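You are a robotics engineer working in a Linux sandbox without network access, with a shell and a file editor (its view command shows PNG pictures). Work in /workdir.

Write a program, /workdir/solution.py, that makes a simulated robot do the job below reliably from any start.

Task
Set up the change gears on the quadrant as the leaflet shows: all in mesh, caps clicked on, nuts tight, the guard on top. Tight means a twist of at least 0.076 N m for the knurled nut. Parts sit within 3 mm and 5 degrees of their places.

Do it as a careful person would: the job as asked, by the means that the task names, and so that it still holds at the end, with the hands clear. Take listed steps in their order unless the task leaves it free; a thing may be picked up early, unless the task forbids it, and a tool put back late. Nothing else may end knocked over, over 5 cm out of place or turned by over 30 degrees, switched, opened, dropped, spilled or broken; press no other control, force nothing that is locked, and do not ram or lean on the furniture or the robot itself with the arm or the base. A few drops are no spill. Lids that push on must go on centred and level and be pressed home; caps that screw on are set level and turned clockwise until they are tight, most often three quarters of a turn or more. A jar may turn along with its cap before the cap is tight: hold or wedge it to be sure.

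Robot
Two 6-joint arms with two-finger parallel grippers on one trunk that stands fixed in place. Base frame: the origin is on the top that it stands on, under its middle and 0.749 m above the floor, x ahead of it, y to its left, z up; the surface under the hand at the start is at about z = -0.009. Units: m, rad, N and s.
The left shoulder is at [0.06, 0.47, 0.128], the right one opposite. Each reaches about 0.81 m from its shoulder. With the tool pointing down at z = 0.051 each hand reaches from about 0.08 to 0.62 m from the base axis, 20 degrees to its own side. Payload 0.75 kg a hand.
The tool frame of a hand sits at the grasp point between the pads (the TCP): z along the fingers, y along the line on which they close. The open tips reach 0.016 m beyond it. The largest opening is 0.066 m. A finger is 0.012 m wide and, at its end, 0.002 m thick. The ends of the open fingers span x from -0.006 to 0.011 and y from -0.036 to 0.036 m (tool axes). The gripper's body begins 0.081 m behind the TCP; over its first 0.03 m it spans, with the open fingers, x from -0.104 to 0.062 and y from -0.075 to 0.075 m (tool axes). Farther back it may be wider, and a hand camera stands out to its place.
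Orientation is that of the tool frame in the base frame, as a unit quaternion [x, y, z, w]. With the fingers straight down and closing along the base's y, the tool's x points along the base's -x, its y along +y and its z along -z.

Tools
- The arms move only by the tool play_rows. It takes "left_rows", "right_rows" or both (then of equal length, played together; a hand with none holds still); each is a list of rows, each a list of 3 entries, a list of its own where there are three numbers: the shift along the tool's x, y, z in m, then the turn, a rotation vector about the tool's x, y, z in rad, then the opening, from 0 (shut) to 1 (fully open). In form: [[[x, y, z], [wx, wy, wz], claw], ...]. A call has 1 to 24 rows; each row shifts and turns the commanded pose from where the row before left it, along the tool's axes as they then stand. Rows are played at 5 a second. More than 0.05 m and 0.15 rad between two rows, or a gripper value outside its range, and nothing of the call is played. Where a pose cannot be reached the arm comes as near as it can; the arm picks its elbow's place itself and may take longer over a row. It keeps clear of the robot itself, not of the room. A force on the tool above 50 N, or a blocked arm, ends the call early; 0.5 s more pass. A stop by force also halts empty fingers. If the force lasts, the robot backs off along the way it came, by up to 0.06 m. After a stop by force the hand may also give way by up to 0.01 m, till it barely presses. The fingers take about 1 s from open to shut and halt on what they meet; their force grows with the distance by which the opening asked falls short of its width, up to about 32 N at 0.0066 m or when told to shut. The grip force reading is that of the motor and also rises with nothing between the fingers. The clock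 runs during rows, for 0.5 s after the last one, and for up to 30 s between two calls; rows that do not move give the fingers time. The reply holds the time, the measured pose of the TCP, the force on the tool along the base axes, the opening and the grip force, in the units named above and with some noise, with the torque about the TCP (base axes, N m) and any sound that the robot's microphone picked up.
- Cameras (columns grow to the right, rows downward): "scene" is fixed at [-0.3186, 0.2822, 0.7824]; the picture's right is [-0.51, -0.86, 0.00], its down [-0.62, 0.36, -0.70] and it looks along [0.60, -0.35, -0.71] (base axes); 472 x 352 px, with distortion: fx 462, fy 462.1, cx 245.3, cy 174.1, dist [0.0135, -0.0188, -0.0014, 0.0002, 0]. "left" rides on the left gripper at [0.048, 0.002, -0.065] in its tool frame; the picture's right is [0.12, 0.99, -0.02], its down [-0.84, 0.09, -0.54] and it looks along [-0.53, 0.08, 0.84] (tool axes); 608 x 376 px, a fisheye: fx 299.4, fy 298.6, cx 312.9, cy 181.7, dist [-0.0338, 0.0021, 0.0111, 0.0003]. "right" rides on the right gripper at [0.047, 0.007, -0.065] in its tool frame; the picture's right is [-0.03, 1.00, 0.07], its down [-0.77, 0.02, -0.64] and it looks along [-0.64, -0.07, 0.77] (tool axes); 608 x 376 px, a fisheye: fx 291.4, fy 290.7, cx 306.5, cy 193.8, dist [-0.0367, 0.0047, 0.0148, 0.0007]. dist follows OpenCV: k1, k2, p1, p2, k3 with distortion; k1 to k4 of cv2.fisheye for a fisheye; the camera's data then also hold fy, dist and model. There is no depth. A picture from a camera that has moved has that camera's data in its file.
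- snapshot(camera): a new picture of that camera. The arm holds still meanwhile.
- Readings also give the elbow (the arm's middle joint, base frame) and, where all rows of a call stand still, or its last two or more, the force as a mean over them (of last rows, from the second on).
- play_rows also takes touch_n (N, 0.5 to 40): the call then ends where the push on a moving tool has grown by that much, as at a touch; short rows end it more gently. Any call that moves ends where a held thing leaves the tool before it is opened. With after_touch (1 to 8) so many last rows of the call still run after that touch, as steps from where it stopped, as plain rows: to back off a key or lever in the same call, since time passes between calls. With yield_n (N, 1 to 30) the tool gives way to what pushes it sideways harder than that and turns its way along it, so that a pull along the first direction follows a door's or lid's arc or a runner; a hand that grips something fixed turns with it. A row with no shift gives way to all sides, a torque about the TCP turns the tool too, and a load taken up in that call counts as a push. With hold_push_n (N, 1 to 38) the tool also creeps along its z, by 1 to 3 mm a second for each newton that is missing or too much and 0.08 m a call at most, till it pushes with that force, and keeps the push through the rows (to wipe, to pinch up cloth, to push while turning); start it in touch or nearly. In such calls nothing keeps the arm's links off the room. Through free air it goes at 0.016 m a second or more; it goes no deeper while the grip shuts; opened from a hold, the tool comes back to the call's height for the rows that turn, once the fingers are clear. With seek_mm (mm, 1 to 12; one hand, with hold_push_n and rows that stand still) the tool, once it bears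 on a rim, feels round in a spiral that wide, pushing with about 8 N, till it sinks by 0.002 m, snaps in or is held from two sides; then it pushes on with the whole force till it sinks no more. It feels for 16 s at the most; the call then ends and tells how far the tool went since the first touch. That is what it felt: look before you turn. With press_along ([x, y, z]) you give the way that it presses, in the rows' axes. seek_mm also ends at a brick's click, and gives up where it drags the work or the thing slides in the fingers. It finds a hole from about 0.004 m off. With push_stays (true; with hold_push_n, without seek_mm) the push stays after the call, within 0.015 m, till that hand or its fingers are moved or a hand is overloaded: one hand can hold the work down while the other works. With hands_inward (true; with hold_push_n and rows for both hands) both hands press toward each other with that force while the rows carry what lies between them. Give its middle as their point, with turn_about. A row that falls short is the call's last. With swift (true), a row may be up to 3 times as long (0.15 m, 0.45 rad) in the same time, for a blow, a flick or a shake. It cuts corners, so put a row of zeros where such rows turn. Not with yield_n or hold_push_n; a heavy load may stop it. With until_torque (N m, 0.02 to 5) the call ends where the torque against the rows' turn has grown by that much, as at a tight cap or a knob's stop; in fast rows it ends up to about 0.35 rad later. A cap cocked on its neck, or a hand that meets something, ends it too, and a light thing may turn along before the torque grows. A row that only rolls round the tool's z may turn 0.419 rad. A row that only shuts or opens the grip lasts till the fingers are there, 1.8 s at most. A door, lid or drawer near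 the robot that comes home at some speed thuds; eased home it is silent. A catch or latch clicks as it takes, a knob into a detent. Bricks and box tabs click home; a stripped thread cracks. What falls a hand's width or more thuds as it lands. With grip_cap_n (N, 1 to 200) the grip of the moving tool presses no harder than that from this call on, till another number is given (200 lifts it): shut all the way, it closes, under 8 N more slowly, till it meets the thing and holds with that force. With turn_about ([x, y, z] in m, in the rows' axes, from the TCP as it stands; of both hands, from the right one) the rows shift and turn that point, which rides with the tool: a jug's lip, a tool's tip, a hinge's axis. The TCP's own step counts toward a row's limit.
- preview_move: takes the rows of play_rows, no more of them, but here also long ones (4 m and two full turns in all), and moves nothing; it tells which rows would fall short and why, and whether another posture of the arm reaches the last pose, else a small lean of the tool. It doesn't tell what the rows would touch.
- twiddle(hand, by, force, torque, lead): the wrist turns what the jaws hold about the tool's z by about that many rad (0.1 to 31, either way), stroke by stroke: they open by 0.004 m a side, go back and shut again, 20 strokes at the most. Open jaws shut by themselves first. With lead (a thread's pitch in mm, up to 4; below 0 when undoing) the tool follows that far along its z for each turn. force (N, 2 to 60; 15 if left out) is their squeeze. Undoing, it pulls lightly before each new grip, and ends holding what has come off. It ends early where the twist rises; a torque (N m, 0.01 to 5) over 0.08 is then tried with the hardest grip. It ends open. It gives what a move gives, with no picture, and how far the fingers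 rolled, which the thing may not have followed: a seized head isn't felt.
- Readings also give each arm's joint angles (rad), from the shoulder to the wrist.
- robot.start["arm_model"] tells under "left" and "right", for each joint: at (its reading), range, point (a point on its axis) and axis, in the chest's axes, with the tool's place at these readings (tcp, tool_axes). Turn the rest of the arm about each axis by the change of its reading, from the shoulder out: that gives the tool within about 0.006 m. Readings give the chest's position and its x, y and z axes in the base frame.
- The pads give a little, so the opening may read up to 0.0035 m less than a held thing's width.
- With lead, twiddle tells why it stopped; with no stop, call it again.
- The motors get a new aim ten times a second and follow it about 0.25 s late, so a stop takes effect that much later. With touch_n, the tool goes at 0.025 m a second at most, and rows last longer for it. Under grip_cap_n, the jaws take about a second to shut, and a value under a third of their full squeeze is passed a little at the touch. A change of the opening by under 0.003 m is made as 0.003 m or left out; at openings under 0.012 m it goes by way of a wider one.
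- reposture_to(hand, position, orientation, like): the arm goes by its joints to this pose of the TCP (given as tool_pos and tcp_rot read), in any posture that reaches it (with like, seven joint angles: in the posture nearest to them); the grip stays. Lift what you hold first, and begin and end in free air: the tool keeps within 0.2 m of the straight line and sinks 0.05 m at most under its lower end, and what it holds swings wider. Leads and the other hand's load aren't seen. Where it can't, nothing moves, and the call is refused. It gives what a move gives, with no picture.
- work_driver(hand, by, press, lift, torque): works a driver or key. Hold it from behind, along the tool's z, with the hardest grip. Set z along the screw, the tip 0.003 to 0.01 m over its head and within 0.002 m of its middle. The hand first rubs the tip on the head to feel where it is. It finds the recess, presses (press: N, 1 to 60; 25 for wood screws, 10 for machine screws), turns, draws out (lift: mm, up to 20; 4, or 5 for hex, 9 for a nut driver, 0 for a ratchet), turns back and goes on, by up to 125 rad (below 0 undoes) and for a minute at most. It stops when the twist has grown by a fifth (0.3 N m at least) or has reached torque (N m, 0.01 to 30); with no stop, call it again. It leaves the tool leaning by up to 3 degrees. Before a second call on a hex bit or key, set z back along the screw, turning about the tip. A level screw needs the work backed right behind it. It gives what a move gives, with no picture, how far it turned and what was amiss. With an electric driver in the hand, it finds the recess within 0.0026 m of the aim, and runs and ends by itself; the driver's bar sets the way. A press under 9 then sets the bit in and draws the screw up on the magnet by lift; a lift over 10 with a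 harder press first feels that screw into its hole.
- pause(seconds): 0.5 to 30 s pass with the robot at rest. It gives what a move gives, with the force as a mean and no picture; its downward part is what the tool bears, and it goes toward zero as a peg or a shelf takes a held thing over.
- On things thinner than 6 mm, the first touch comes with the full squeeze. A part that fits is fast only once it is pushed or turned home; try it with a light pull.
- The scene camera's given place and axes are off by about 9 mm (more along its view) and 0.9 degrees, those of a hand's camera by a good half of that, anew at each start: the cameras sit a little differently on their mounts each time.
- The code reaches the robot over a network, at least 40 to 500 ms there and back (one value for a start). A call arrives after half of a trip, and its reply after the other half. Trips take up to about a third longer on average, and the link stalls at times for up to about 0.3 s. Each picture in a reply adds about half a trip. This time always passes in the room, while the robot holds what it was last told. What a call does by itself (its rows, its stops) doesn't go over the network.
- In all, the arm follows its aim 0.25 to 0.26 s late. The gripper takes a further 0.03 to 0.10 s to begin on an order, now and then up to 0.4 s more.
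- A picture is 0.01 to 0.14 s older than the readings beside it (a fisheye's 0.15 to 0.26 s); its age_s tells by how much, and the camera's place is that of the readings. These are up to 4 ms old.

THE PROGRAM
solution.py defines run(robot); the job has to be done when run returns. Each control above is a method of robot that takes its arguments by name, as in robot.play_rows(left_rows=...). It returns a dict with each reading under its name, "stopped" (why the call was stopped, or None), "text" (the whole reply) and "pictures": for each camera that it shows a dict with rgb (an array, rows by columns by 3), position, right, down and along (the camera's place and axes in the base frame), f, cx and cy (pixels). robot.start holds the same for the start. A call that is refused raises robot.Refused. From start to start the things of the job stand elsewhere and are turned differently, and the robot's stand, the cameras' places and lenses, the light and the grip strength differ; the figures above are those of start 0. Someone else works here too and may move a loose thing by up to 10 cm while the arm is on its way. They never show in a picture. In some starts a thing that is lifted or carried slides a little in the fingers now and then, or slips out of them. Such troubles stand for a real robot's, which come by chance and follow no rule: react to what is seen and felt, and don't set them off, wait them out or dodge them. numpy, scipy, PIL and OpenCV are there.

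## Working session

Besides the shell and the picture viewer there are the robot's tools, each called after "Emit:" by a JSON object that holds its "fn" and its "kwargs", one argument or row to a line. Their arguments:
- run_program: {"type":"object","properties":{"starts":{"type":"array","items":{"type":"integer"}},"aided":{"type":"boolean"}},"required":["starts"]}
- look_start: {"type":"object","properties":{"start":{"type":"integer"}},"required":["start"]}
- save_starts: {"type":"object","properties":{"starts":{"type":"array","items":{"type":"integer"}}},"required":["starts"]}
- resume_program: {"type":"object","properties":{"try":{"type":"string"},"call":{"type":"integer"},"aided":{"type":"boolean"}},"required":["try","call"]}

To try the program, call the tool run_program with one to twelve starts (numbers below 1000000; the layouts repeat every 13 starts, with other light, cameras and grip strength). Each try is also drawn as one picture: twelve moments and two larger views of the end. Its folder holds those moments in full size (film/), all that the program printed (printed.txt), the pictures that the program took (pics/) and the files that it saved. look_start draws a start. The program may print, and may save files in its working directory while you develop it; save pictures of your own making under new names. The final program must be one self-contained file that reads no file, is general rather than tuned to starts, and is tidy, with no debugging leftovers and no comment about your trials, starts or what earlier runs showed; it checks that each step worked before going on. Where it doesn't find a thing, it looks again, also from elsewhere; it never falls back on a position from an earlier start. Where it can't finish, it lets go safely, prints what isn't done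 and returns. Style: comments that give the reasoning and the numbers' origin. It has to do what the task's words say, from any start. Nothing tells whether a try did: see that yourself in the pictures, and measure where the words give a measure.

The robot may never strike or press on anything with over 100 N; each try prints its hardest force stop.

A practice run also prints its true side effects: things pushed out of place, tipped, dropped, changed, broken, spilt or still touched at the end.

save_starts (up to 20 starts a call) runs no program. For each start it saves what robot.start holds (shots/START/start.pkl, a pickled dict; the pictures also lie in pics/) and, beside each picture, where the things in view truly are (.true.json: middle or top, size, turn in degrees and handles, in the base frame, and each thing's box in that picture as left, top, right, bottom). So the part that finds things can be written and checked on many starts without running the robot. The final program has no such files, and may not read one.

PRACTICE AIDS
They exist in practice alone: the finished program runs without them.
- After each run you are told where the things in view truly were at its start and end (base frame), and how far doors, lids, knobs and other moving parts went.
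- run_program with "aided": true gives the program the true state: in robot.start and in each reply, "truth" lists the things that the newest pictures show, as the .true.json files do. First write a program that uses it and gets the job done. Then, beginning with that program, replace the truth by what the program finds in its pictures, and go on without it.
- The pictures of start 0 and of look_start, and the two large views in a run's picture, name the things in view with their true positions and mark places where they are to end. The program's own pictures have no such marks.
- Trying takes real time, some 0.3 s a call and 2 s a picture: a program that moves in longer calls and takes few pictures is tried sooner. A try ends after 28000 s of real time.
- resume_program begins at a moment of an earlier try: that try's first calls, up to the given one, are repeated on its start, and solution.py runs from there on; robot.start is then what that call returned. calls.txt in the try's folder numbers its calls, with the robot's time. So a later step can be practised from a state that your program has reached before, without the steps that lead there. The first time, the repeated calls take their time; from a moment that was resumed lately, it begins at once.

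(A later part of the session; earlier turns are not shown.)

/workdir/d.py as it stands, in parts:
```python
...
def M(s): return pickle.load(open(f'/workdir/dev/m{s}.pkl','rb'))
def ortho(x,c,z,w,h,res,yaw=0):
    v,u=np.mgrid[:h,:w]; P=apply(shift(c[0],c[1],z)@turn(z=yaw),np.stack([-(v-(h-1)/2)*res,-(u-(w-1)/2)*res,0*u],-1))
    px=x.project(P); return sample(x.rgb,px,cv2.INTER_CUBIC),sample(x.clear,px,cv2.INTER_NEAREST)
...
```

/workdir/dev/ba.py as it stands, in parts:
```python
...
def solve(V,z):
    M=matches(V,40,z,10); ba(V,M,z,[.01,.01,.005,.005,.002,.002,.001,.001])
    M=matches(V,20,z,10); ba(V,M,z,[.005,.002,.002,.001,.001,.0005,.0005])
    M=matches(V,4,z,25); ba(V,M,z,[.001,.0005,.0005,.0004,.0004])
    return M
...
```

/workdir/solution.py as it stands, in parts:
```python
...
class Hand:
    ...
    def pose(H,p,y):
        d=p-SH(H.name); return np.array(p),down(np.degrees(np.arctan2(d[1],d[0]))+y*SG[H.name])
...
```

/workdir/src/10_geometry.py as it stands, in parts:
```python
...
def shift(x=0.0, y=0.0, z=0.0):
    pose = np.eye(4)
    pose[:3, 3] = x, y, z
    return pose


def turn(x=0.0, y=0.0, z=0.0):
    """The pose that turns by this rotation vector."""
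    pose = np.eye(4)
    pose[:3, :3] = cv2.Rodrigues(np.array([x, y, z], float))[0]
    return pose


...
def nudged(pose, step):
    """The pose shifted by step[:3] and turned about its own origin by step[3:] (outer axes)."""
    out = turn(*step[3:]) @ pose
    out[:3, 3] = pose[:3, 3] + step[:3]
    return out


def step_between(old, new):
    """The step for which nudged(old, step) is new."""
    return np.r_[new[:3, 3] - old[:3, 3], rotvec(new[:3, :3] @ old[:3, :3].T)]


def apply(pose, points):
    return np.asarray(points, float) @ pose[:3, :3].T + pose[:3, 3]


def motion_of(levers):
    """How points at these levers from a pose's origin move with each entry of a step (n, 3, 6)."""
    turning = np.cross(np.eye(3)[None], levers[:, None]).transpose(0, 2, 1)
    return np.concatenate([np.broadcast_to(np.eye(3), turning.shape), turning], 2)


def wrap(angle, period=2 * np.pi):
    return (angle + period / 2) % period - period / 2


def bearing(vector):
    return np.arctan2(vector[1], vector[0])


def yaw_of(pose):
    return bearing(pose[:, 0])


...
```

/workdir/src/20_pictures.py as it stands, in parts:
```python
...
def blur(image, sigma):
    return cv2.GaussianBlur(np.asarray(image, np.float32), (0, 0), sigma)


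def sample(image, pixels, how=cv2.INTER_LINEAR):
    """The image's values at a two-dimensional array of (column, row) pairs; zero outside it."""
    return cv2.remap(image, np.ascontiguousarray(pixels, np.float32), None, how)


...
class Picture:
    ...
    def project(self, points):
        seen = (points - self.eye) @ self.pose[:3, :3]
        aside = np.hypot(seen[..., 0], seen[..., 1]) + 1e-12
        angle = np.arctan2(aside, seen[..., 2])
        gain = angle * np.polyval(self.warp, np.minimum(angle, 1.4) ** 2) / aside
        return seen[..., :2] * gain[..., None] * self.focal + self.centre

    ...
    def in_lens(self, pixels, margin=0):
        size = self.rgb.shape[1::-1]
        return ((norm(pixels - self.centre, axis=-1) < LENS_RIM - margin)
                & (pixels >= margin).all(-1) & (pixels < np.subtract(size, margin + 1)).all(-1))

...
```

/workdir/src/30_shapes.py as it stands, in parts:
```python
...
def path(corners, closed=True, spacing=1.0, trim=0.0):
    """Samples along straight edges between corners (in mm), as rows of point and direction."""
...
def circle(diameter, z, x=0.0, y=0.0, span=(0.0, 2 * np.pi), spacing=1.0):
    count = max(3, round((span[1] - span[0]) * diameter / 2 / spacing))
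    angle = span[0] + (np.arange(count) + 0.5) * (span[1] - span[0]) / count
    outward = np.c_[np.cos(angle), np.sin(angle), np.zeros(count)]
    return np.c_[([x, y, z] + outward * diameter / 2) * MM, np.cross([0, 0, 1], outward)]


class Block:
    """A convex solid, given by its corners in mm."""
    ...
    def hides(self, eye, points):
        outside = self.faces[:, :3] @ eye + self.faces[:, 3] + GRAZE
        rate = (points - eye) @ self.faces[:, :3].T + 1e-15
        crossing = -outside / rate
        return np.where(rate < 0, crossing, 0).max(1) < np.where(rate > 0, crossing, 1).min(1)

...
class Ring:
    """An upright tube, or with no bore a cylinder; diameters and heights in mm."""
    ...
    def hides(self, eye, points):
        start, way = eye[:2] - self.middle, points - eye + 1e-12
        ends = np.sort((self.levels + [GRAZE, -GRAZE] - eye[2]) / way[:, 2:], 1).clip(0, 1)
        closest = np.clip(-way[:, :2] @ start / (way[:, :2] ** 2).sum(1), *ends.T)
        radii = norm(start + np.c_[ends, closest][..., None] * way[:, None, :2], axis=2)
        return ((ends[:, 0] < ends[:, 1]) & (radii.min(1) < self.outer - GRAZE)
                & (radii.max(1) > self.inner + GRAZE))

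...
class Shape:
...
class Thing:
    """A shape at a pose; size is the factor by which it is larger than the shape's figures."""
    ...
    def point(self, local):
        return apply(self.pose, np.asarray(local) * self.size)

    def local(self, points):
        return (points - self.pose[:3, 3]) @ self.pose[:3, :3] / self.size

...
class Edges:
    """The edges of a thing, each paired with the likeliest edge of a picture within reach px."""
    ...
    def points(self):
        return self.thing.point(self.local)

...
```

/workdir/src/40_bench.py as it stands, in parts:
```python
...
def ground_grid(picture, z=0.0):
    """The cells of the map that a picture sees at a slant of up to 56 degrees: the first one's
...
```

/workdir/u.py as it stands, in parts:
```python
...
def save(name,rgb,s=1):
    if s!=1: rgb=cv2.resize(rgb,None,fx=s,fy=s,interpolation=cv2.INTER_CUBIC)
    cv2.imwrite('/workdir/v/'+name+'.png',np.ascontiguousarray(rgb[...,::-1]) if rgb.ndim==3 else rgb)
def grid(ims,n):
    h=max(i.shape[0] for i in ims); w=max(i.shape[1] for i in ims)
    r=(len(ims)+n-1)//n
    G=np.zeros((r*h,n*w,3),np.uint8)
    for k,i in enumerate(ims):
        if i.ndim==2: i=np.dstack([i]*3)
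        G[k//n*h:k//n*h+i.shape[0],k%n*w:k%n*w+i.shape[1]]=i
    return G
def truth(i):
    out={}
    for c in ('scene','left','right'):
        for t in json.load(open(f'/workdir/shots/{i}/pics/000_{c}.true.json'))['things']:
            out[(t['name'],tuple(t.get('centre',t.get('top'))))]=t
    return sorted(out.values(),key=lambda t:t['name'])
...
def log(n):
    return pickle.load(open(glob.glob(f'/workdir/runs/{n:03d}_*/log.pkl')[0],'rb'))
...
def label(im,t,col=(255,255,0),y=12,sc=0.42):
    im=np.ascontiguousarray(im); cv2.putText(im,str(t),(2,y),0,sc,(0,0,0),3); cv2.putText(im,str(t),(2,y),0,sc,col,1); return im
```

View /workdir/v/a.png

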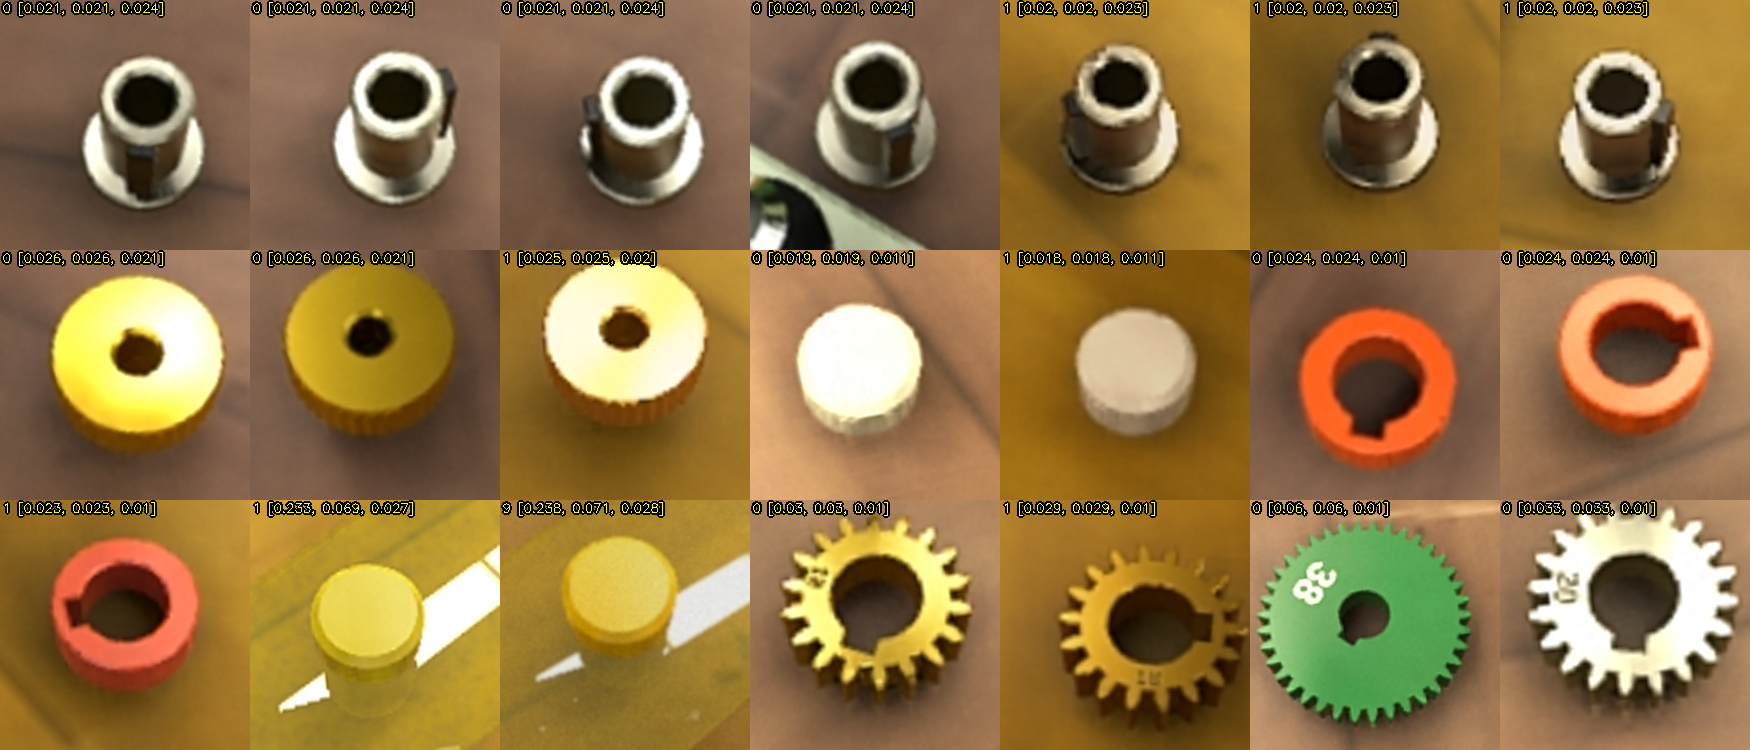

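```bash
cd /workdir && cat > src/60_finding.py <<'E'


# ------------------------------------------------------------------------------------------------
# Finding things. Colours change with the light and the metal parts mirror the room, so things are
# known by their edges.
# ------------------------------------------------------------------------------------------------

def freedom(aside=5 * MM, up=0.0, tilt=0.0, yaw=0.0, size=0.0):
    """How far a fit may be expected to change a pose, and the size."""
    return np.array([aside, aside, up, tilt, tilt, yaw, size]) + 1e-7


def fit(thing, shots, spread, reaches=(4, 2, 1.5), others=()):
    """Moves a thing till its edges lie on those in the shots; gives the share of them that do."""
    start, size = thing.pose, thing.size
    for reach in reaches:
        views = [Edges(shot, thing, [shot.hand, *others], reach) for shot in shots]
        for tolerance in (reach / 2, reach / 3, reach / 3):
            matrix = np.diag(spread ** -2)
            vector = matrix @ np.r_[step_between(start, thing.pose), thing.size - size]
            for edges in views:
                levers = edges.points() - thing.pose[:3, 3]
                sums = edges.sums(np.dstack([motion_of(levers), levers / thing.size]), tolerance)
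                matrix, vector = matrix + sums[0], vector + sums[1]
            step = -np.linalg.solve(matrix, vector)
            thing.pose, thing.size = nudged(thing.pose, step[:6]), thing.size + step[6]
    agreement = np.concatenate([edges.agreement() for edges in views] + [np.zeros(10)])
    return agreement.mean()


class EdgeMap:
    """The edges that many shots agree on at one height over the bench, on the cells of the map.
    An edge's direction is kept as a unit vector of twice its angle, so that it needn't be known
    which side is the lighter one."""

    def __init__(self, shots, z, smoothing):
        self.z = z
        self.low, high = (np.array([MAP_LOW, MAP_HIGH]) / CELL).round().astype(int)
        total = np.zeros((*(high - self.low), 3), np.float32)
        for shot in shots:
            low, pixels, weight = ground_grid(shot, z)
            weight *= sample(shot.clear, pixels, cv2.INTER_NEAREST)
            image = blur(sample(shot.rgb, pixels), smoothing / CELL)
            dx, dy = (cv2.Sobel(image, -1, *order, scale=1 / 8) for order in ((0, 1), (1, 0)))
            cos, sin = (cv2.transform(a, np.ones((1, 3)) / 3) for a in (dx * dx - dy * dy, 2 * dx * dy))
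            gain = weight / (cv2.magnitude(cos, sin) + (4 * MM / smoothing) ** 2)
            (i, j), (rows, columns) = low - self.low, weight.shape
            total[i:i + rows, j:j + columns] += cv2.merge([cos * gain, sin * gain, weight])
        self.image = total[..., :2] / (total[..., 2:] + 0.1)

    def scan(self, edges, pose, size, coarse=1):
        """How well edges, turned by pose, fit at each place (every coarse-th cell), up to 1."""
        image = cv2.resize(self.image, None, fx=1 / coarse, fy=1 / coarse,
                           interpolation=cv2.INTER_AREA)
        cells = (apply(pose, edges[:, :3])[:, :2] * size / CELL / coarse).round().astype(int)
        half = abs(cells).max()
        angle = 2 * bearing(apply(pose, edges[:, 3:]).T)
        stencil = np.zeros((2 * half + 1, 2 * half + 1, 2), np.float32)
        np.add.at(stencil, tuple(cells.T + half), -np.c_[np.cos(angle), np.sin(angle)] / len(edges))
        return sum(cv2.filter2D(image[..., k], -1, stencil[..., k]) for k in (0, 1))

    def place(self, index, coarse=1):
        return (self.low + (np.array(index) + 0.5) * coarse - 0.5) * CELL
E
cat > /tmp/a.py <<'E'
exec(open('/workdir/d.py').read())
def rr(L,W,r,z,sp=3):
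    e=[]
    for k,(a,b) in enumerate(((1,1),(-1,1),(-1,-1),(1,-1))):
        e.append(circle(2*r,z,a*(W/2-r),b*(L/2-r),(k*np.pi/2,(k+1)*np.pi/2),sp))
    for a in (1,-1):
        e+=[path([(a*W/2,-L/2+r,z),(a*W/2,L/2-r,z)],False,sp),path([(-W/2+r,a*L/2,z),(W/2-r,a*L/2,z)],False,sp)]
    return np.vstack(e)
ims=[];P={}
for s in (0,1,5,9):
    cal,S,G=M(s); V=[x for x in S if x.tag=='s']; t=time.time()
    E=EdgeMap(V,0.012,1.3*MM); print(time.time()-t)
    e=rr(256,104,10,0,1.5)
    b=max(((lambda sc:(sc.max(),a,np.unravel_index(sc.argmax(),sc.shape)))(blur(E.scan(e,turn(z=a),0.98,4),1)) for a in np.arange(-40,41,2)*DEG))
    T=Thing(Shape([Ring(0,1,0,1,outlined=False)],[rr(256,104,10,0)]),shift(*E.place(b[2],4),0.013)@turn(z=b[1]),0.98)
    W=[x for x in S if x.tag!='g' and norm(x.eye[:2]-T.pose[:2,3])<0.2]
    a=fit(T,W,freedom(up=.003,yaw=.1,size=.03),(10,6,3,2,1.5)); print(s,b[0],len(W),a,T.pose[:3,3]*1000,yaw_of(T.pose)/DEG,T.size,time.time()-t)
    P[s]=T.pose,T.size
    if s<2:
      for z in (T.pose[2,3],0.042*T.size):
        O=[ortho(x,T.pose[:2,3],z,900,380,0.0003*T.size,yaw_of(T.pose)) for x in W]
        A=np.array([np.where(m[...,None]>0,o,np.nan) for o,m in O],np.float32); ims.append(np.uint8(np.nanmean(A,0)))
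pickle.dump(P,open('dev/plates.pkl','wb'))
save('a',grid(ims,2))
E
python /tmp/a.py
```

```text
0.6824479103088379
0 0.5454179 25 0.8398832577756773 [276.97 -62.44  12.58] 6.678626721372389 1.0007493316733145 1.4222347736358643
0.5885629653930664
1 0.5861199 26 0.8332733971539241 [243.96 -70.89  11.98] 14.775622859323654 0.9653614225548517 1.33482027053833
0.612851619720459
5 0.53453183 32 0.774187357522937 [267.47  49.91  12.57] -3.1844923455449616 1.0018930429737127 1.3797721862792969
0.5519144535064697
9 0.5717848 32 0.7987012470491398 [259.85 -28.67  12.39] -8.465010785929964 0.9864319423417546 1.30305814743042
```

View /workdir/v/a.png

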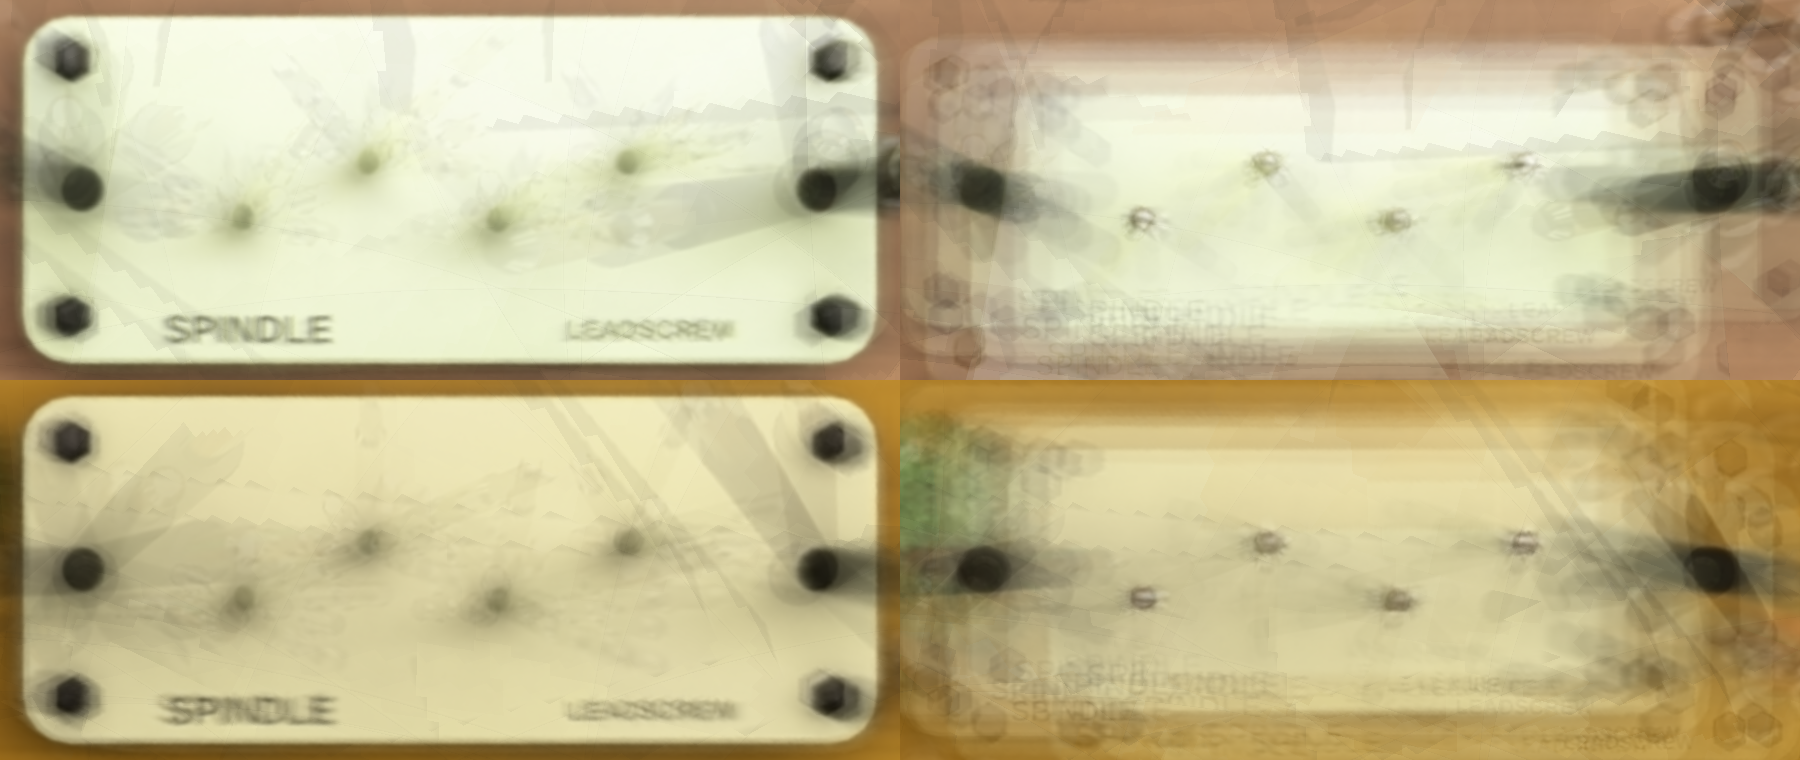

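```bash
cd /workdir && cat > src/35_parts.py <<'E'


# ------------------------------------------------------------------------------------------------
# The parts, in mm as measured in close pictures. A set may be some percent larger or smaller as a
# whole; that factor is taken from the quadrant. A part's origin is the middle of its underside,
# and its x axis runs through its key or keyway.
# ------------------------------------------------------------------------------------------------

MODULE = 1.5                            # a wheel's diameter is (teeth + 2) times this
WHEEL_HEIGHT = 10
BORE, KEYWAY_WIDTH, KEYWAY_REACH = 14.8, 5.0, 9.6
BARREL, FLANGE_HEIGHT, SLEEVE_HEIGHT = 14, 2, 24
KEY_WIDTH, KEY_REACH, KEY_TOP = 4, 9, 21


class Kind(Shape):
    """The shape of a loose part. face holds the edges of its top that show from afar; width is
    the diameter by which it is gripped."""

    def __init__(self, name, solids, edges, face, width, teeth=0):
        super().__init__(solids, edges)
        self.name, self.face, self.width, self.teeth = name, np.vstack(face), width * MM, teeth
        self.height = max(solid.levels[1] for solid in solids if isinstance(solid, Ring))
        self.radius = norm(self.edges[:, :2], axis=1).max()


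def keyway():
    side = KEYWAY_WIDTH / 2
    mouth = np.sqrt(BORE ** 2 / 4 - side ** 2)
    corners = [(mouth, -side), (KEYWAY_REACH, -side), (KEYWAY_REACH, side), (mouth, side)]
    return path([(x, y, WHEEL_HEIGHT) for x, y in corners], False, 0.5, 0.3)


def keyed_bore():
    gap = np.arcsin(KEYWAY_WIDTH / BORE)
    return [keyway()] + [circle(BORE, z, span=(gap, 2 * np.pi - gap), spacing=spacing)
                         for z, spacing in ((WHEEL_HEIGHT, 0.7), (0, 1.5))]


def tooth_flanks(teeth):
    """Both flanks of each tooth, from above its root to its tip."""
    pitch = teeth * MODULE / 2
    return np.vstack([path(apply(turn(z=2 * np.pi * tooth / teeth),
                                 [(pitch + out, sense * half, WHEEL_HEIGHT)
                                  for out, half in ((-1.3, 1.25), (0, 1.0), (1.3, 0.5))]),
                           False, 1.4)
                      for tooth in range(teeth) for sense in (1, -1)])


def wheel(colour, teeth):
    pitch = teeth * MODULE
    return Kind(f"{colour} wheel", [Ring(BORE, pitch, 0, WHEEL_HEIGHT, outlined=False)],
                [*keyed_bore(), tooth_flanks(teeth)],
                [circle(BORE, WHEEL_HEIGHT), circle(pitch - 0.5, WHEEL_HEIGHT)],
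                pitch + 2 * MODULE, teeth)


def rounded_rectangle(width, length, radius, z):
    corners = np.array([(1, 1), (-1, 1), (-1, -1), (1, -1)]) * [width / 2 - radius,
                                                                length / 2 - radius]
    edges = []
    for k in range(4):
        out = turn(z=k * np.pi / 2)[:2, 0] * radius
        edges += [circle(2 * radius, z, *corners[k], (k * np.pi / 2, (k + 1) * np.pi / 2), 3),
                  path([(*(corners[i] + out), z) for i in (k - 1, k)], False, 3)]
    return np.vstack(edges)


def key_top():
    corners = [(BARREL / 2, -1), (KEY_REACH, -1), (KEY_REACH, 1), (BARREL / 2, 1)]
    return [(x, y * KEY_WIDTH / 2, KEY_TOP) for x, y in corners]


def key_edges():
    uprights = [path([(x, y, FLANGE_HEIGHT), (x, y, z)], False) for x, y, z in key_top()[1:3]]
    return np.vstack([path(key_top(), False, 0.5, 0.3), *uprights])


BLACK, RED, GOLD = wheel("black", 24), wheel("red", 30), wheel("gold", 18)
GREEN, SILVER, BLUE = wheel("green", 38), wheel("silver", 20), wheel("blue", 36)
COLLAR = Kind("collar", [Ring(BORE, 24, 0, 10)], [*keyed_bore(), circle(24, 9.8), circle(24, 0.2)],
              [circle(BORE, 10), circle(24, 10)], 24)
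SLEEVE = Kind("sleeve", [Ring(8.8, BARREL, 0, SLEEVE_HEIGHT), Ring(8.8, 21, 0, FLANGE_HEIGHT),
                         Block(key_top() + [(x, y, 0) for x, y, _ in key_top()])],
              [circle(9.0, 23.6, spacing=0.7), circle(BARREL, 23.3, spacing=0.7), circle(21, 1.6)],
              [circle(9.0, 24), circle(BARREL, 24)], BARREL)
CAP = Kind("cap", [Ring(0, 19, 0, 10), Ring(0, 17, 10, 11)], [circle(19, 10), circle(19, 0.2)],
           [circle(19, 10)], 19)
NUT = Kind("nut", [Ring(7.5, 26, 11, 21), Ring(7.5, 18, 0, 11)],
           [circle(7.5, 21, spacing=0.7), circle(25.8, 20.8), circle(26, 11.2)],
           [circle(7.5, 21), circle(26, 21)], 26)

POST_Y, POST_TOP, PIN_TOP = 110, 64, 77
SHEET = rounded_rectangle(72, 242, 12, 2)
GUARD = Kind("guard", [Ring(0, 26, 18, 26.5), Ring(0, 23, 26.5, 28), Ring(0, 10, 3, 18)],
             [SHEET, circle(26, 26.5), circle(26, 19)], [circle(26, 26.5)], 26)

# The quadrant: its y axis runs along it, from the leadscrew's end to the spindle's, which is on
# the left as one reads its lettering. The studs zigzag by 24 degrees, half a millimetre farther
# apart than the wheels' pitch circles need.
PLATE_WIDTH, PLATE_LENGTH, PLATE_TOP = 104, 256, 14
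STUDS = [(-8.4, 62.0), (8.3, 24.5), (-9.0, -14.3), (8.3, -53.1)]
STUD_TOPS = [46, 46, 46, 46]
RIM = rounded_rectangle(PLATE_WIDTH, PLATE_LENGTH, 14, 12.6)
QUADRANT = Shape(
    [Block(list(itertools.product((-50, 50), (-122, 122), (0, 12.6))))]
    + [Ring(0, 13, PLATE_TOP, POST_TOP, 0, y) for y in (POST_Y, -POST_Y)]
    + [Ring(0, 8, PLATE_TOP, top, *stud, outlined=False) for stud, top in zip(STUDS, STUD_TOPS)],
    [RIM] + [circle(13, PLATE_TOP, 0, y) for y in (POST_Y, -POST_Y)])
E
cat >> d.py <<'E'
KN={'red change wheel':RED,'keyed sleeve':SLEEVE,'spacing collar':COLLAR,'knurled nut':NUT,'black change wheel':BLACK,'gold change wheel':GOLD,'green change wheel':GREEN,'silver change wheel':SILVER,'blue change wheel':BLUE,'retaining cap':CAP,'gear guard':GUARD}
def rzmap(items,R,Z,step=0.1):
    # mean edge contrast over circles (r,z) about given axes; and flank contrast
    rs=np.arange(0,R,step); zs=np.arange(*Z,step); A=np.zeros((2,len(zs),len(rs))); N=np.zeros((2,len(zs),len(rs)))+1e-3
    for T,x in items:
        f=np.float32(x.rgb); gx=cv2.Scharr(f,-1,1,0)/32; gy=cv2.Scharr(f,-1,0,1)/32
        def ev(P,t):
            px=x.project(T.point(P*MM)); d=x.project(T.point(P*MM+t*1e-5))-px; d/=norm(d,axis=-1,keepdims=True)+1e-12
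            g=norm(sample(gx,px,cv2.INTER_CUBIC)*d[...,1:]-sample(gy,px,cv2.INTER_CUBIC)*d[...,:1],axis=2)/1.7; m=sample(x.clear,px,0); return g/(g+20)*m,m
        r,z=np.meshgrid(rs,zs)
        for a in np.arange(0,6.28,0.26):
            g,m=ev(np.dstack([r*np.cos(a),r*np.sin(a),z]),np.array([-np.sin(a),np.cos(a),0])); A[0]+=g; N[0]+=m
        e=T.local(x.eye)/MM
        if norm(e[:2])>0.6*(e[2]-Z[1]):
          for sg in (1,-1):
            a=bearing(e)+sg*np.arccos(r/norm(e[:2])); g,m=ev(np.dstack([r*np.cos(a),r*np.sin(a),z]),np.array([0,0,1.])); A[1]+=g; N[1]+=m
    A/=N; out=[]
    for a in A:
        im=cv2.applyColorMap(np.uint8(255*(a-a.min())/(a.max()-a.min()+1e-9))[::-1],cv2.COLORMAP_TURBO)[...,::-1]; out.append(im)
    a=A[0]; pk=(a==cv2.dilate(a,np.ones((9,9))))&(a>a.min()+0.45*(a.max()-a.min()))
    return np.hstack(out),sorted([(round(2*rs[j],1),round(zs[i],1),round(a[i,j],2)) for i,j in zip(*np.nonzero(pk))],key=lambda t:-t[2])[:5]
E
cat > /tmp/a.py <<'E'
exec(open('/workdir/d.py').read())
P=pickle.load(open('dev/plates.pkl','rb')); I={}
for s in (0,1,5,9):
    cal,S,G=M(s); S=[x for x in S if x.tag!='g']; pose,size=P[s]
    def near(T,D): return [x for x in S if norm(x.eye-T.pose[:3,3])<D and sample(x.clear,x.project(T.point([[[0,0,.01]]])),0)[0,0]]
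    for x in S:
        if x.tag=='close':
            t=x.e['part']; k=KN[t['name']]
            if k.teeth: continue
            T=Thing(k if k is not GUARD else Shape(k.solids,[k.face]),shift(*t['centre'][:2]),size); W=near(T,0.24)
            a=fit(T,W,freedom(),(8,5,3,2,1.5)); I.setdefault(k.name,[]).extend((T,w) for w in near(T,0.21))
    for n,(px,py) in enumerate(STUDS+[(0,110),(0,-110)]):
        sh=Shape([Ring(0,8,14,38)],[circle(8,14)]) if n<4 else Shape([Ring(0,13,14,64)],[circle(13,14)])
        T=Thing(sh,pose@shift(px*size*MM,py*size*MM),size); W=near(T,0.26); a=fit(T,W,freedom(),(3,2,1.5,1.5))
        print(s,n,len(W),round(a,2),(inv(pose)@T.pose)[:2,3]/size/MM,end=' | ')
        if n<4: T.pose=pose@shift(px*size*MM,py*size*MM)
        I.setdefault(['stud14','stud23','stud23','stud14','post','post'][n],[]).extend((T,w) for w in near(T,0.24))
    print()
ims=[]
for k,v in I.items():
    im,pk=rzmap(v,15,{'post':(52,82),'stud14':(28,58),'stud23':(28,58)}.get(k,(-1,30))); print(k,len(v),np.array(pk).tolist()); ims.append(label(im,k))
save('a',grid(ims,4))
E
python /tmp/a.py
```

```text
0 0 20 0.45 [-8.52 62.16] | 0 1 16 0.44 [ 8.09 24.79] | 0 2 14 0.44 [ -9.17 -13.95] | 0 3 8 0.5 [  8.05 -52.58] | 0 4 18 0.64 [  0.01 109.88] | 0 5 7 0.49 [  -0.32 -109.84] | 
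1 0 23 0.51 [-8.48 61.99] | 1 1 19 0.53 [ 8.1 24.7] | 1 2 18 0.54 [ -9.1  -14.06] | 1 3 13 0.53 [  8.12 -52.73] | 1 4 22 0.62 [ -0.12 109.97] | 1 5 13 0.6 [  -0.12 -110.16] | 
5 0 11 0.44 [-8.64 61.82] | 5 1 18 0.43 [ 8.05 24.77] | 5 2 17 0.43 [ -9.19 -14.01] | 5 3 20 0.43 [  8.1  -52.65] | 5 4 11 0.6 [ -0.03 109.86] | 5 5 19 0.66 [  -0.03 -109.86] | 
9 0 14 0.42 [-8.55 61.98] | 9 1 16 0.5 [ 8.06 24.69] | 9 2 16 0.44 [ -9.1  -14.12] | 9 3 16 0.43 [  7.96 -52.68] | 9 4 12 0.64 [ -0.04 110.25] | 9 5 15 0.67 [  -0.06 -109.9 ] | 
sleeve 98 [[8.8, 23.3, 0.57], [12.6, 23.6, 0.49], [20.6, 2.8, 0.4], [17.8, 10.7, 0.34], [0.0, 11.5, 0.34]]
collar 43 [[14.4, 9.5, 0.54], [23.6, 9.5, 0.47], [23.4, 0.2, 0.31]]
nut 28 [[6.6, 20.0, 0.65], [25.0, 20.7, 0.5], [0.0, 28.6, 0.44], [0.0, 10.3, 0.37], [0.0, 11.0, 0.37]]
cap 21 [[19.2, 9.5, 0.64]]
stud14 97 [[4.0, 32.2, 0.43], [6.4, 30.7, 0.42], [7.4, 28.0, 0.4], [3.8, 28.6, 0.39], [0.0, 29.1, 0.38]]
stud23 105 [[6.2, 32.2, 0.44], [4.0, 33.2, 0.43], [7.6, 28.0, 0.41], [0.0, 30.4, 0.35]]
post 90 [[5.0, 64.5, 0.52], [8.0, 63.0, 0.5], [13.6, 52.0, 0.46], [0.0, 61.3, 0.4], [8.2, 54.1, 0.38]]
guard 7 [[26.0, 26.3, 0.52], [22.4, 29.1, 0.42], [26.4, 16.4, 0.27], [27.0, 19.0, 0.26]]
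```

View /workdir/v/a.png

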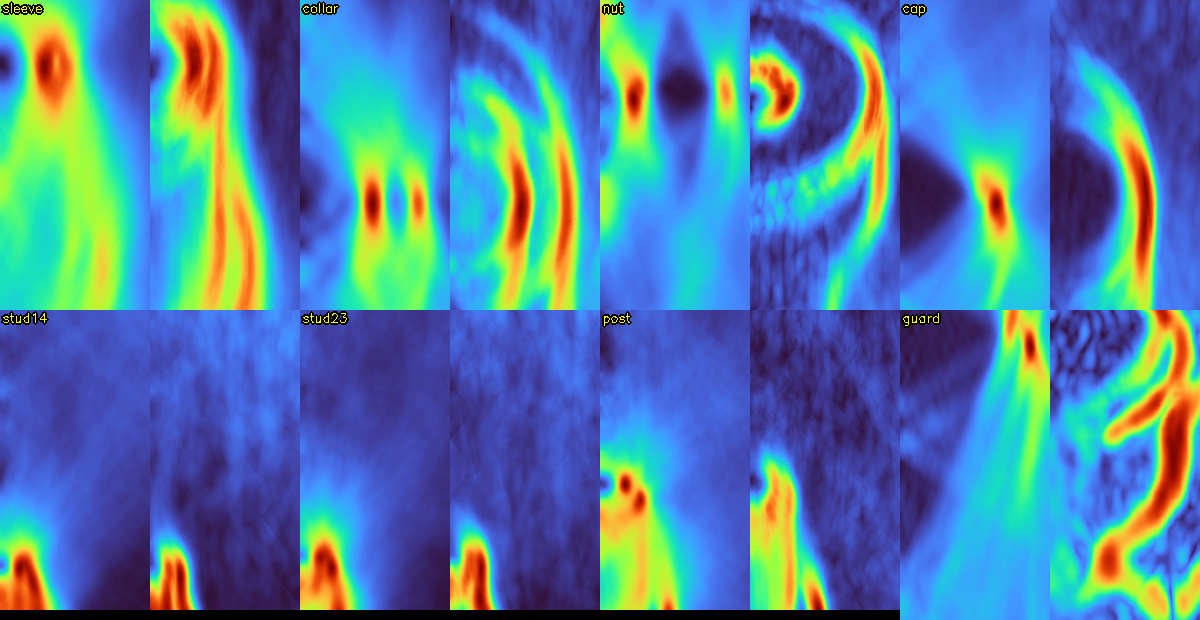

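```bash
cd /workdir && cat > rep.py <<'E'
def rep(f,*pairs):
    import glob
    f=glob.glob('/workdir/src/'+f+'*')[0]; s=open(f).read()
    for a,b in zip(pairs[::2],pairs[1::2]):
        assert s.count(a)==1,(s.count(a),a)
        s=s.replace(a,b)
    open(f,'w').write(s)
def cut(f,a,b,new):
    import glob
    f=glob.glob('/workdir/src/'+f+'*')[0]; s=open(f).read()
    assert s.count(a)==1,(s.count(a),a)
    i=s.index(a); j=s.index(b,i+1) if b else len(s)
    open(f,'w').write(s[:i]+new+s[j:])
E
python - <<'E'
from rep import *
rep('35','14.8, 5.0, 9.6','14.5, 5.0, 9.6','14, 2, 24','13.9, 3, 24','np.vstack(face)','face',
'((WHEEL_HEIGHT, 0.7), (0, 1.5))','((9.6, 0.7), (0.3, 1.5))','circle(24, 9.8), circle(24, 0.2)','circle(23.7, 9.5), circle(23.7, 0.4)',
'[circle(9.0, 23.6, spacing=0.7), circle(BARREL, 23.3, spacing=0.7), circle(21, 1.6)],','[circle(8.8, 23.3, spacing=0.5), circle(13, 23.5, spacing=0.7), circle(20.7, 2.7)],',
'[circle(9.0, 24), circle(BARREL, 24)]','[circle(8.6, 23.3), circle(13.4, 23.3)]',
'[circle(19, 10), circle(19, 0.2)]','[circle(19.1, 9.5), circle(19, 0.2)]','[circle(19, 10)]','[circle(19.1, 10)]',
'[circle(7.5, 21, spacing=0.7), circle(25.8, 20.8), circle(26, 11.2)]','[circle(6.7, 20, spacing=0.5), circle(25.2, 20.6), circle(26, 11.2)]','[circle(7.5, 21), circle(26, 21)]','[circle(6.8, 20.3), circle(25.3, 20.3)]',
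'[(-8.4, 62.0), (8.3, 24.5), (-9.0, -14.3), (8.3, -53.1)]','[(-8.5, 62.0), (8.1, 24.75), (-9.1, -14.0), (8.1, -52.65)]','[46, 46, 46, 46]','[45, 46, 46, 45]','Ring(0, 13, PLATE_TOP','Ring(0, 13.8, PLATE_TOP','circle(13, PLATE_TOP','circle(13.8, PLATE_TOP')
E
cat > /tmp/a.py <<'E'
exec(open('/workdir/d.py').read())
P=pickle.load(open('dev/plates.pkl','rb')); K=list(KN.values())
for s in (0,1,5,9):
    cal,S,G=M(s); V=[x for x in S if x.tag=='s']; pose,size=P[s]; t=time.time()
    T=[(KN[t['name']],np.array(t['centre'][:2])) for t in truth(s) if t['name'] in KN]
    E={}
    for k in K:
        z=k.face[0][0,2]
        if z not in E: E[z]=EdgeMap(V,z*size,(1.3 if z<.015 else .7)*MM)
        sc=blur(np.min([E[z].scan(e,np.eye(4),size) for e in k.face],0),.7)
        out=[]
        for n in range(7 if k is SLEEVE else 5 if k in (NUT,CAP,COLLAR) else 3):
            ij=np.unravel_index(sc.argmax(),sc.shape); p=E[z].place(ij); v=sc[ij]; cv2.circle(sc,ij[::-1],20,0,-1)
            kk,c=min(T,key=lambda t:norm(t[1]-p)); out.append('%.2f%s'%(v,'*' if kk is k and norm(c-p)<.006 else ':'+kk.name[:4] if norm(c-p)<.03 else '(%.2f,%.2f)'%tuple(p)))
        print(s,k.name,*out)
    print(time.time()-t)
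E
python /tmp/a.py
```

```text
0 red wheel 0.59* 0.42:blac 0.40:blue
0 sleeve 0.73* 0.69* 0.64* 0.35* 0.35(0.33,-0.17) 0.33(0.59,0.40) 0.29(0.30,0.05)
0 collar 0.83* 0.79* 0.67(0.12,-0.12) 0.59:cap 0.57:gold
0 nut 0.74* 0.72* 0.27(0.33,-0.17) 0.23(0.30,0.06) 0.22(0.23,0.05)
0 black wheel 0.42* 0.42:gold 0.38(0.33,-0.17)
0 gold wheel 0.83:coll 0.67:coll 0.61:silv
0 green wheel 0.71:blue 0.68* 0.37:red 
0 silver wheel 0.57:coll 0.55* 0.47:coll
0 blue wheel 0.74* 0.70:gree 0.44:red 
0 cap 0.91* 0.91(0.12,-0.12) 0.78:coll 0.75:coll 0.63:blue
0 guard 0.75* 0.52:nut 0.44:nut
4.4137959480285645
1 red wheel 0.73* 0.55:blac 0.41:blue
1 sleeve 0.67* 0.60* 0.59* 0.59* 0.34(0.24,-0.19) 0.33(0.59,-0.10) 0.33(0.25,0.04)
1 collar 0.83* 0.82* 0.75(0.13,-0.18) 0.71:cap 0.64:gold
1 nut 0.75* 0.58* 0.25(0.31,-0.17) 0.24(0.18,0.03) 0.23(0.24,-0.19)
1 black wheel 0.69* 0.45:silv 0.38:gold
1 gold wheel 0.75:coll 0.68:coll 0.59*
1 green wheel 0.81:blue 0.75* 0.34:red 
1 silver wheel 0.57:blac 0.53* 0.48:gold
1 blue wheel 0.81* 0.74:gree 0.46:red 
1 cap 0.93(0.13,-0.18) 0.91* 0.76:coll 0.75:coll 0.64:gold
1 guard 0.75* 0.42:nut 0.37:nut
4.282213449478149
5 red wheel 0.52:blac 0.44:blue 0.30:gree
5 sleeve 0.63* 0.57* 0.53* 0.51* 0.40(0.22,-0.06) 0.38(0.23,0.16) 0.32(0.31,0.16)
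5 collar 0.75* 0.72(0.11,-0.10) 0.70:gold 0.69:silv 0.64*
5 nut 0.73* 0.65* 0.27(0.22,-0.06) 0.25(0.31,0.16) 0.24(0.23,0.17)
5 black wheel 0.63* 0.51:silv 0.43:gold
5 gold wheel 0.78:silv 0.63* 0.59:coll
5 green wheel 0.76:blue 0.73:gree 0.24:blac
5 silver wheel 0.71* 0.52:blac 0.48:gold
5 blue wheel 0.77:blue 0.77:gree 0.28:blac
5 cap 0.89(0.11,-0.10) 0.82* 0.72:coll 0.69:coll 0.69:gold
5 guard 0.72* 0.46:nut 0.42:nut
4.447461366653442
9 red wheel 0.74* 0.46:blue 0.44:blac
9 sleeve 0.60* 0.50* 0.49* 0.47* 0.35(0.28,-0.15) 0.33:blue 0.29(0.24,0.09)
9 collar 0.81:gold 0.81* 0.80* 0.70:cap 0.64(0.19,0.02)
9 nut 0.55* 0.28* 0.27(0.31,0.08) 0.23(0.21,-0.13) 0.22(0.28,-0.14)
9 black wheel 0.54* 0.50:silv 0.44:gold
9 gold wheel 0.79* 0.70:coll 0.69:coll
9 green wheel 0.75* 0.69:blue 0.35:red 
9 silver wheel 0.63:gold 0.62* 0.48:blac
9 blue wheel 0.77:gree 0.75:blue 0.43:red 
9 cap 0.91(0.19,0.02) 0.90* 0.75:coll 0.74:coll 0.73:gold
9 guard 0.69* 0.32(0.57,-0.13) 0.27(0.01,0.33)
4.304316759109497
```

```bash
cd /workdir && cat >> src/60_finding.py <<'E'


def facing(thing, shots, count):
    """The nearest shots that show a thing's top, from no flatter than 50 degrees off upright."""
    top = thing.point([0, 0, getattr(thing.shape, "height", 0)])
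    shown = [shot for shot in shots if sample(shot.clear, shot.project(top)[None, None]).all()
             and shot.eye[2] - top[2] > np.cos(50 * DEG) * norm(shot.eye - top)]
    return sorted(shown, key=lambda shot: norm(shot.eye - top))[:count]


def colours_round(thing, shot, spots, angles, others=()):
    """The colours at spots of a thing when these are turned about its axis by each of the angles,
    and weights: 0 where hidden, else the larger the nearer the camera is."""
    spots = np.asarray(spots)
    flat = np.exp(1j * angles)[:, None] * (spots[:, 0] + 1j * spots[:, 1])
    points = thing.point(np.dstack([flat.real, flat.imag, np.broadcast_to(spots[:, 2], flat.shape)]))
    pixels = shot.project(points)
    seen = shot.in_lens(pixels, 2)
    for other in {shot.hand, *others} - {thing}:
        seen &= ~other.hides(shot.eye, points.reshape(-1, 3)).reshape(seen.shape)
    nearness = (0.1 / norm(shot.eye - thing.pose[:3, 3])) ** 2
    return sample(np.float32(shot.rgb), pixels, cv2.INTER_CUBIC), seen * nearness


ROUND = np.arange(360) * DEG


def tooth_phase(wheel, shots, others=()):
    """How clearly (0 to about 0.6) a wheel shows its number of teeth, and the turn that brings
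    its modelled teeth onto them. Teeth have the colour of the face next to them, gaps don't."""
    teeth = wheel.shape.teeth
    spots = np.array([(teeth * MODULE / 2 + out, 0, WHEEL_HEIGHT) for out in (-2.8, -0.2)]) * MM
    swing, level = 0, 1e-6
    for shot in shots:
        colours, weight = colours_round(wheel, shot, spots, ROUND, others)
        unlike, weight = norm(colours[:, 0] - colours[:, 1], axis=1), weight.min(1)
        unlike = unlike / (unlike + 40)
        mean = unlike @ weight / (weight.sum() + 1e-9)
        swing += ((mean - unlike) * weight) @ np.exp(1j * teeth * ROUND)
        level += (mean + 0.1) * weight.sum()
    return abs(swing) / level, np.angle(swing) / teeth


def keyway_signs(part, shots, others=()):
    """For each degree of turn, how much a keyway shows there: by its three walls, and by the
    break in the edge of the bore."""
    walls, mouth = keyway(), circle(BORE, WHEEL_HEIGHT, span=(-0.2, 0.2))
    edges = np.vstack([walls, mouth])
    across = np.cross(edges[:, 3:], [0, 0, 0.4 * MM])
    total, weights = 0, 1e-3
    for shot in shots:
        (one, weight), (other, _) = (colours_round(part, shot, edges[:, :3] + sense * across, ROUND,
                                                   others) for sense in (1, -1))
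        contrast = norm(one - other, axis=2)
        total, weights = total + weight * contrast / (contrast + 30), weights + weight
    strength = total / weights
    return strength[:, :len(walls)].mean(1) - 0.5 * strength[:, len(walls):].mean(1)


def key_signs(sleeve, shots, others=()):
    """For each degree of turn, how dark the space beside a sleeve's barrel is; its key is black."""
    spots = np.array([(KEY_REACH - 0.8, y, z) for y in (-1.6, -0.6, 0.6, 1.6)
                      for z in np.linspace(FLANGE_HEIGHT + 0.5, KEY_TOP - 0.5, 8)]) * MM
    barrel = Thing(Shape([Ring(0, BARREL, 0, SLEEVE_HEIGHT)], SLEEVE.face), sleeve.pose, sleeve.size)
    total, weights = 0, 1e-3
    for shot in shots:
        colours, weight = colours_round(sleeve, shot, spots, ROUND, [barrel, *others])
        light = np.log(colours.max(2).clip(0) + 20)
        usual = (light * weight).sum() / (weight.sum() + 1e-9)
        total, weights = total + (weight * (usual - light)).sum(1), weights + weight.sum(1)
    return total / (weights + 0.2 * np.max(weights))
E
cat > /tmp/a.py <<'E'
exec(open('/workdir/d.py').read())
P=pickle.load(open('dev/plates.pkl','rb')); A={}
for s in (0,1,5,9):
    cal,S,G=M(s); S=[x for x in S if x.tag!='g']; V=[x for x in S if x.tag=='s']; pose,size=P[s]
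    for i,x in enumerate(S):
        if x.tag=='close':
            t=x.e['part']; k=KN[t['name']]
            if k in(NUT,CAP,GUARD) or (s==0 and k is RED): continue
            ty=[v for kk,v in t.items() if 'yaw' in kk or 'turn' in kk][0]
            T=Thing(Shape(k.solids[:2],k.face if k.teeth else [k.edges]),shift(*t['centre'][:2])@turn(z=ty*DEG),size); W=facing(T,S,6)
            a=fit(T,W,freedom(),(8,5,3,2)); T.shape=k; o=[]
            if k.teeth:
                for U in (facing(T,V,5),[x]): c,p=tooth_phase(T,U); o.append('%.2f %5.1f'%(c,p/DEG))
                T.pose=T.pose@turn(z=p); o.append('%.2f'%fit(T,W[:3],freedom(yaw=.1),(2,1.5,1.5)))
            for U in (facing(T,V,6),[x],[S[i-1],x],W):
                sg=(key_signs if k is SLEEVE else keyway_signs)(T,U); j=sg.argmax(); o.append('| %4d %.2f'%(wrap(j,360),sg[j]-np.roll(sg,-j)[30:-30].max()))
            if not k.teeth: T.pose=T.pose@turn(z=j*DEG)
            print(s,'%-12s'%k.name,*o)
            if s!=5:
              for w in W[:2]: A.setdefault(k.name,[]).append(ortho(w,T.pose[:2,3],(.0098 if k is not SLEEVE else .021)*size,400,660,.0001*size,yaw_of(T.pose))[0][:460])
save('a',grid([np.uint8(np.mean(v,0)) for v in A.values()],4))
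E
python /tmp/a.py
```

```text
0 sleeve       |   14 0.35 |   16 0.33 |   16 0.29 |   16 0.45
0 sleeve       | -170 0.16 |  -89 0.25 |  -91 0.22 |  -90 0.15
0 sleeve       |   10 0.20 |   52 0.31 |   49 0.30 |   49 0.23
0 sleeve       |   -1 0.06 |    0 0.30 |    0 0.34 |    1 0.20
0 collar       |    0 0.68 |    1 0.91 |    1 0.89 |    1 0.78
0 black wheel  0.06   6.8 0.09   6.3 0.36 | -102 0.04 | -116 0.01 |  128 0.01 |  116 0.04
0 gold wheel   0.02  -3.8 0.03   5.3 0.42 |   -6 0.00 |   -1 0.01 |   -1 0.04 |   -3 0.02
0 green wheel  0.00  -2.8 0.01  -4.2 0.41 |  -11 0.10 |   -9 0.09 |  -10 0.08 |  -10 0.14
0 silver wheel 0.01   8.6 0.05   7.4 0.43 |  163 0.18 |  158 0.12 |  164 0.14 |  158 0.10
0 blue wheel   0.03   4.8 0.07  -5.0 0.37 |  154 0.06 |  121 0.03 |  121 0.07 |  122 0.04
0 collar       |   83 0.02 |  -63 0.04 |  -62 0.06 |  -62 0.01
1 silver wheel 0.10  -0.0 0.22   0.2 0.80 |    2 0.39 |    0 0.63 |    0 0.62 |    0 0.58
1 sleeve       |    1 0.34 |   33 0.10 |   33 0.06 |   10 0.15
1 sleeve       |    4 0.32 |  153 0.21 |  154 0.21 |    8 0.28
1 sleeve       |   -5 0.46 |  -16 0.14 |  -16 0.09 |   -2 0.35
1 sleeve       |    3 0.34 |   11 0.23 |   11 0.20 |   10 0.47
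1 collar       |    2 0.64 |    4 0.70 |    4 0.71 |    1 0.79
1 collar       |    1 0.69 |    0 0.86 |    0 0.87 |    1 0.86
1 black wheel  0.01   3.6 0.02  -7.1 0.29 | -101 0.06 | -149 0.03 | -149 0.04 | -150 0.00
1 red wheel    0.01   0.8 0.02   1.5 0.73 |    0 0.34 |   -1 0.74 |   -1 0.67 |    0 0.63
1 gold wheel   0.01  -6.7 0.03  -4.5 0.28 |  -34 0.01 | -135 0.02 | -135 0.01 |   24 0.00
1 green wheel  0.01   1.5 0.01  -0.0 0.74 |    1 0.56 |    2 0.84 |    2 0.83 |    0 0.75
1 blue wheel   0.02   1.5 0.01   4.4 0.43 |   -1 0.30 |   -1 0.25 |   -1 0.27 |   -1 0.28
5 sleeve       |   -6 0.33 |  -23 0.05 |  -23 0.11 |  -24 0.19
5 sleeve       | -178 0.12 |    7 0.10 |    6 0.04 |    6 0.10
5 sleeve       |   -1 0.16 |   -6 0.05 |   -6 0.08 |   -6 0.10
5 collar       |   -1 0.46 |    1 0.78 |    1 0.74 |    0 0.71
5 collar       |    0 0.57 |    2 0.70 |    2 0.67 |   -1 0.63
5 black wheel  0.04   7.4 0.10  -7.2 0.37 |  -10 0.03 |   -7 0.10 |   -7 0.00 |   -9 0.00
5 gold wheel   0.02   9.5 0.05  -9.0 0.43 | -119 0.03 |   42 0.02 |   42 0.04 |   42 0.04
5 green wheel  0.02   3.9 0.04   3.9 0.41 |  171 0.07 |  170 0.04 |  170 0.08 |  170 0.08
5 silver wheel 0.01  -7.9 0.02   5.3 0.46 |  144 0.07 |  151 0.13 |  161 0.05 |  136 0.07
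5 blue wheel   0.03  -4.3 0.03   4.5 0.41 |   60 0.01 |   58 0.17 |   62 0.09 |   58 0.14
5 sleeve       |  165 0.17 |  148 0.23 |  148 0.28 |  141 0.04
9 black wheel  0.03  -6.3 0.10  -6.8 0.27 |   -9 0.05 |  -96 0.07 |  -96 0.08 |  -96 0.00
9 red wheel    0.01   2.9 0.02  -3.8 0.38 | -101 0.02 |    7 0.11 |    8 0.11 |    8 0.05
9 sleeve       |   93 0.06 | -124 0.07 | -142 0.06 | -118 0.06
9 sleeve       |  -67 0.05 |   36 0.10 |   30 0.06 |  -33 0.03
9 sleeve       |   -8 0.19 | -167 0.10 | -167 0.08 |  150 0.03
9 sleeve       |   11 0.01 |   22 0.44 |   20 0.40 |   22 0.14
9 collar       |  155 0.00 |   49 0.02 |  160 0.00 |  159 0.01
9 gold wheel   0.03  -0.6 0.01   2.5 0.34 | -147 0.01 |  -32 0.06 |  -30 0.05 |  -31 0.02
9 green wheel  0.00   3.2 0.03  -4.6 0.43 |  162 0.04 |  124 0.00 |  146 0.05 |  151 0.05
9 silver wheel 0.11  -0.6 0.12  -0.3 0.73 |    0 0.54 |   -2 0.43 |   -1 0.49 |   -1 0.46
9 blue wheel   0.02   4.6 0.01  -4.3 0.44 |   10 0.35 |   11 0.48 |   11 0.44 |   11 0.43
9 collar       |    0 0.59 |    3 0.88 |    3 0.85 |    2 0.80
```

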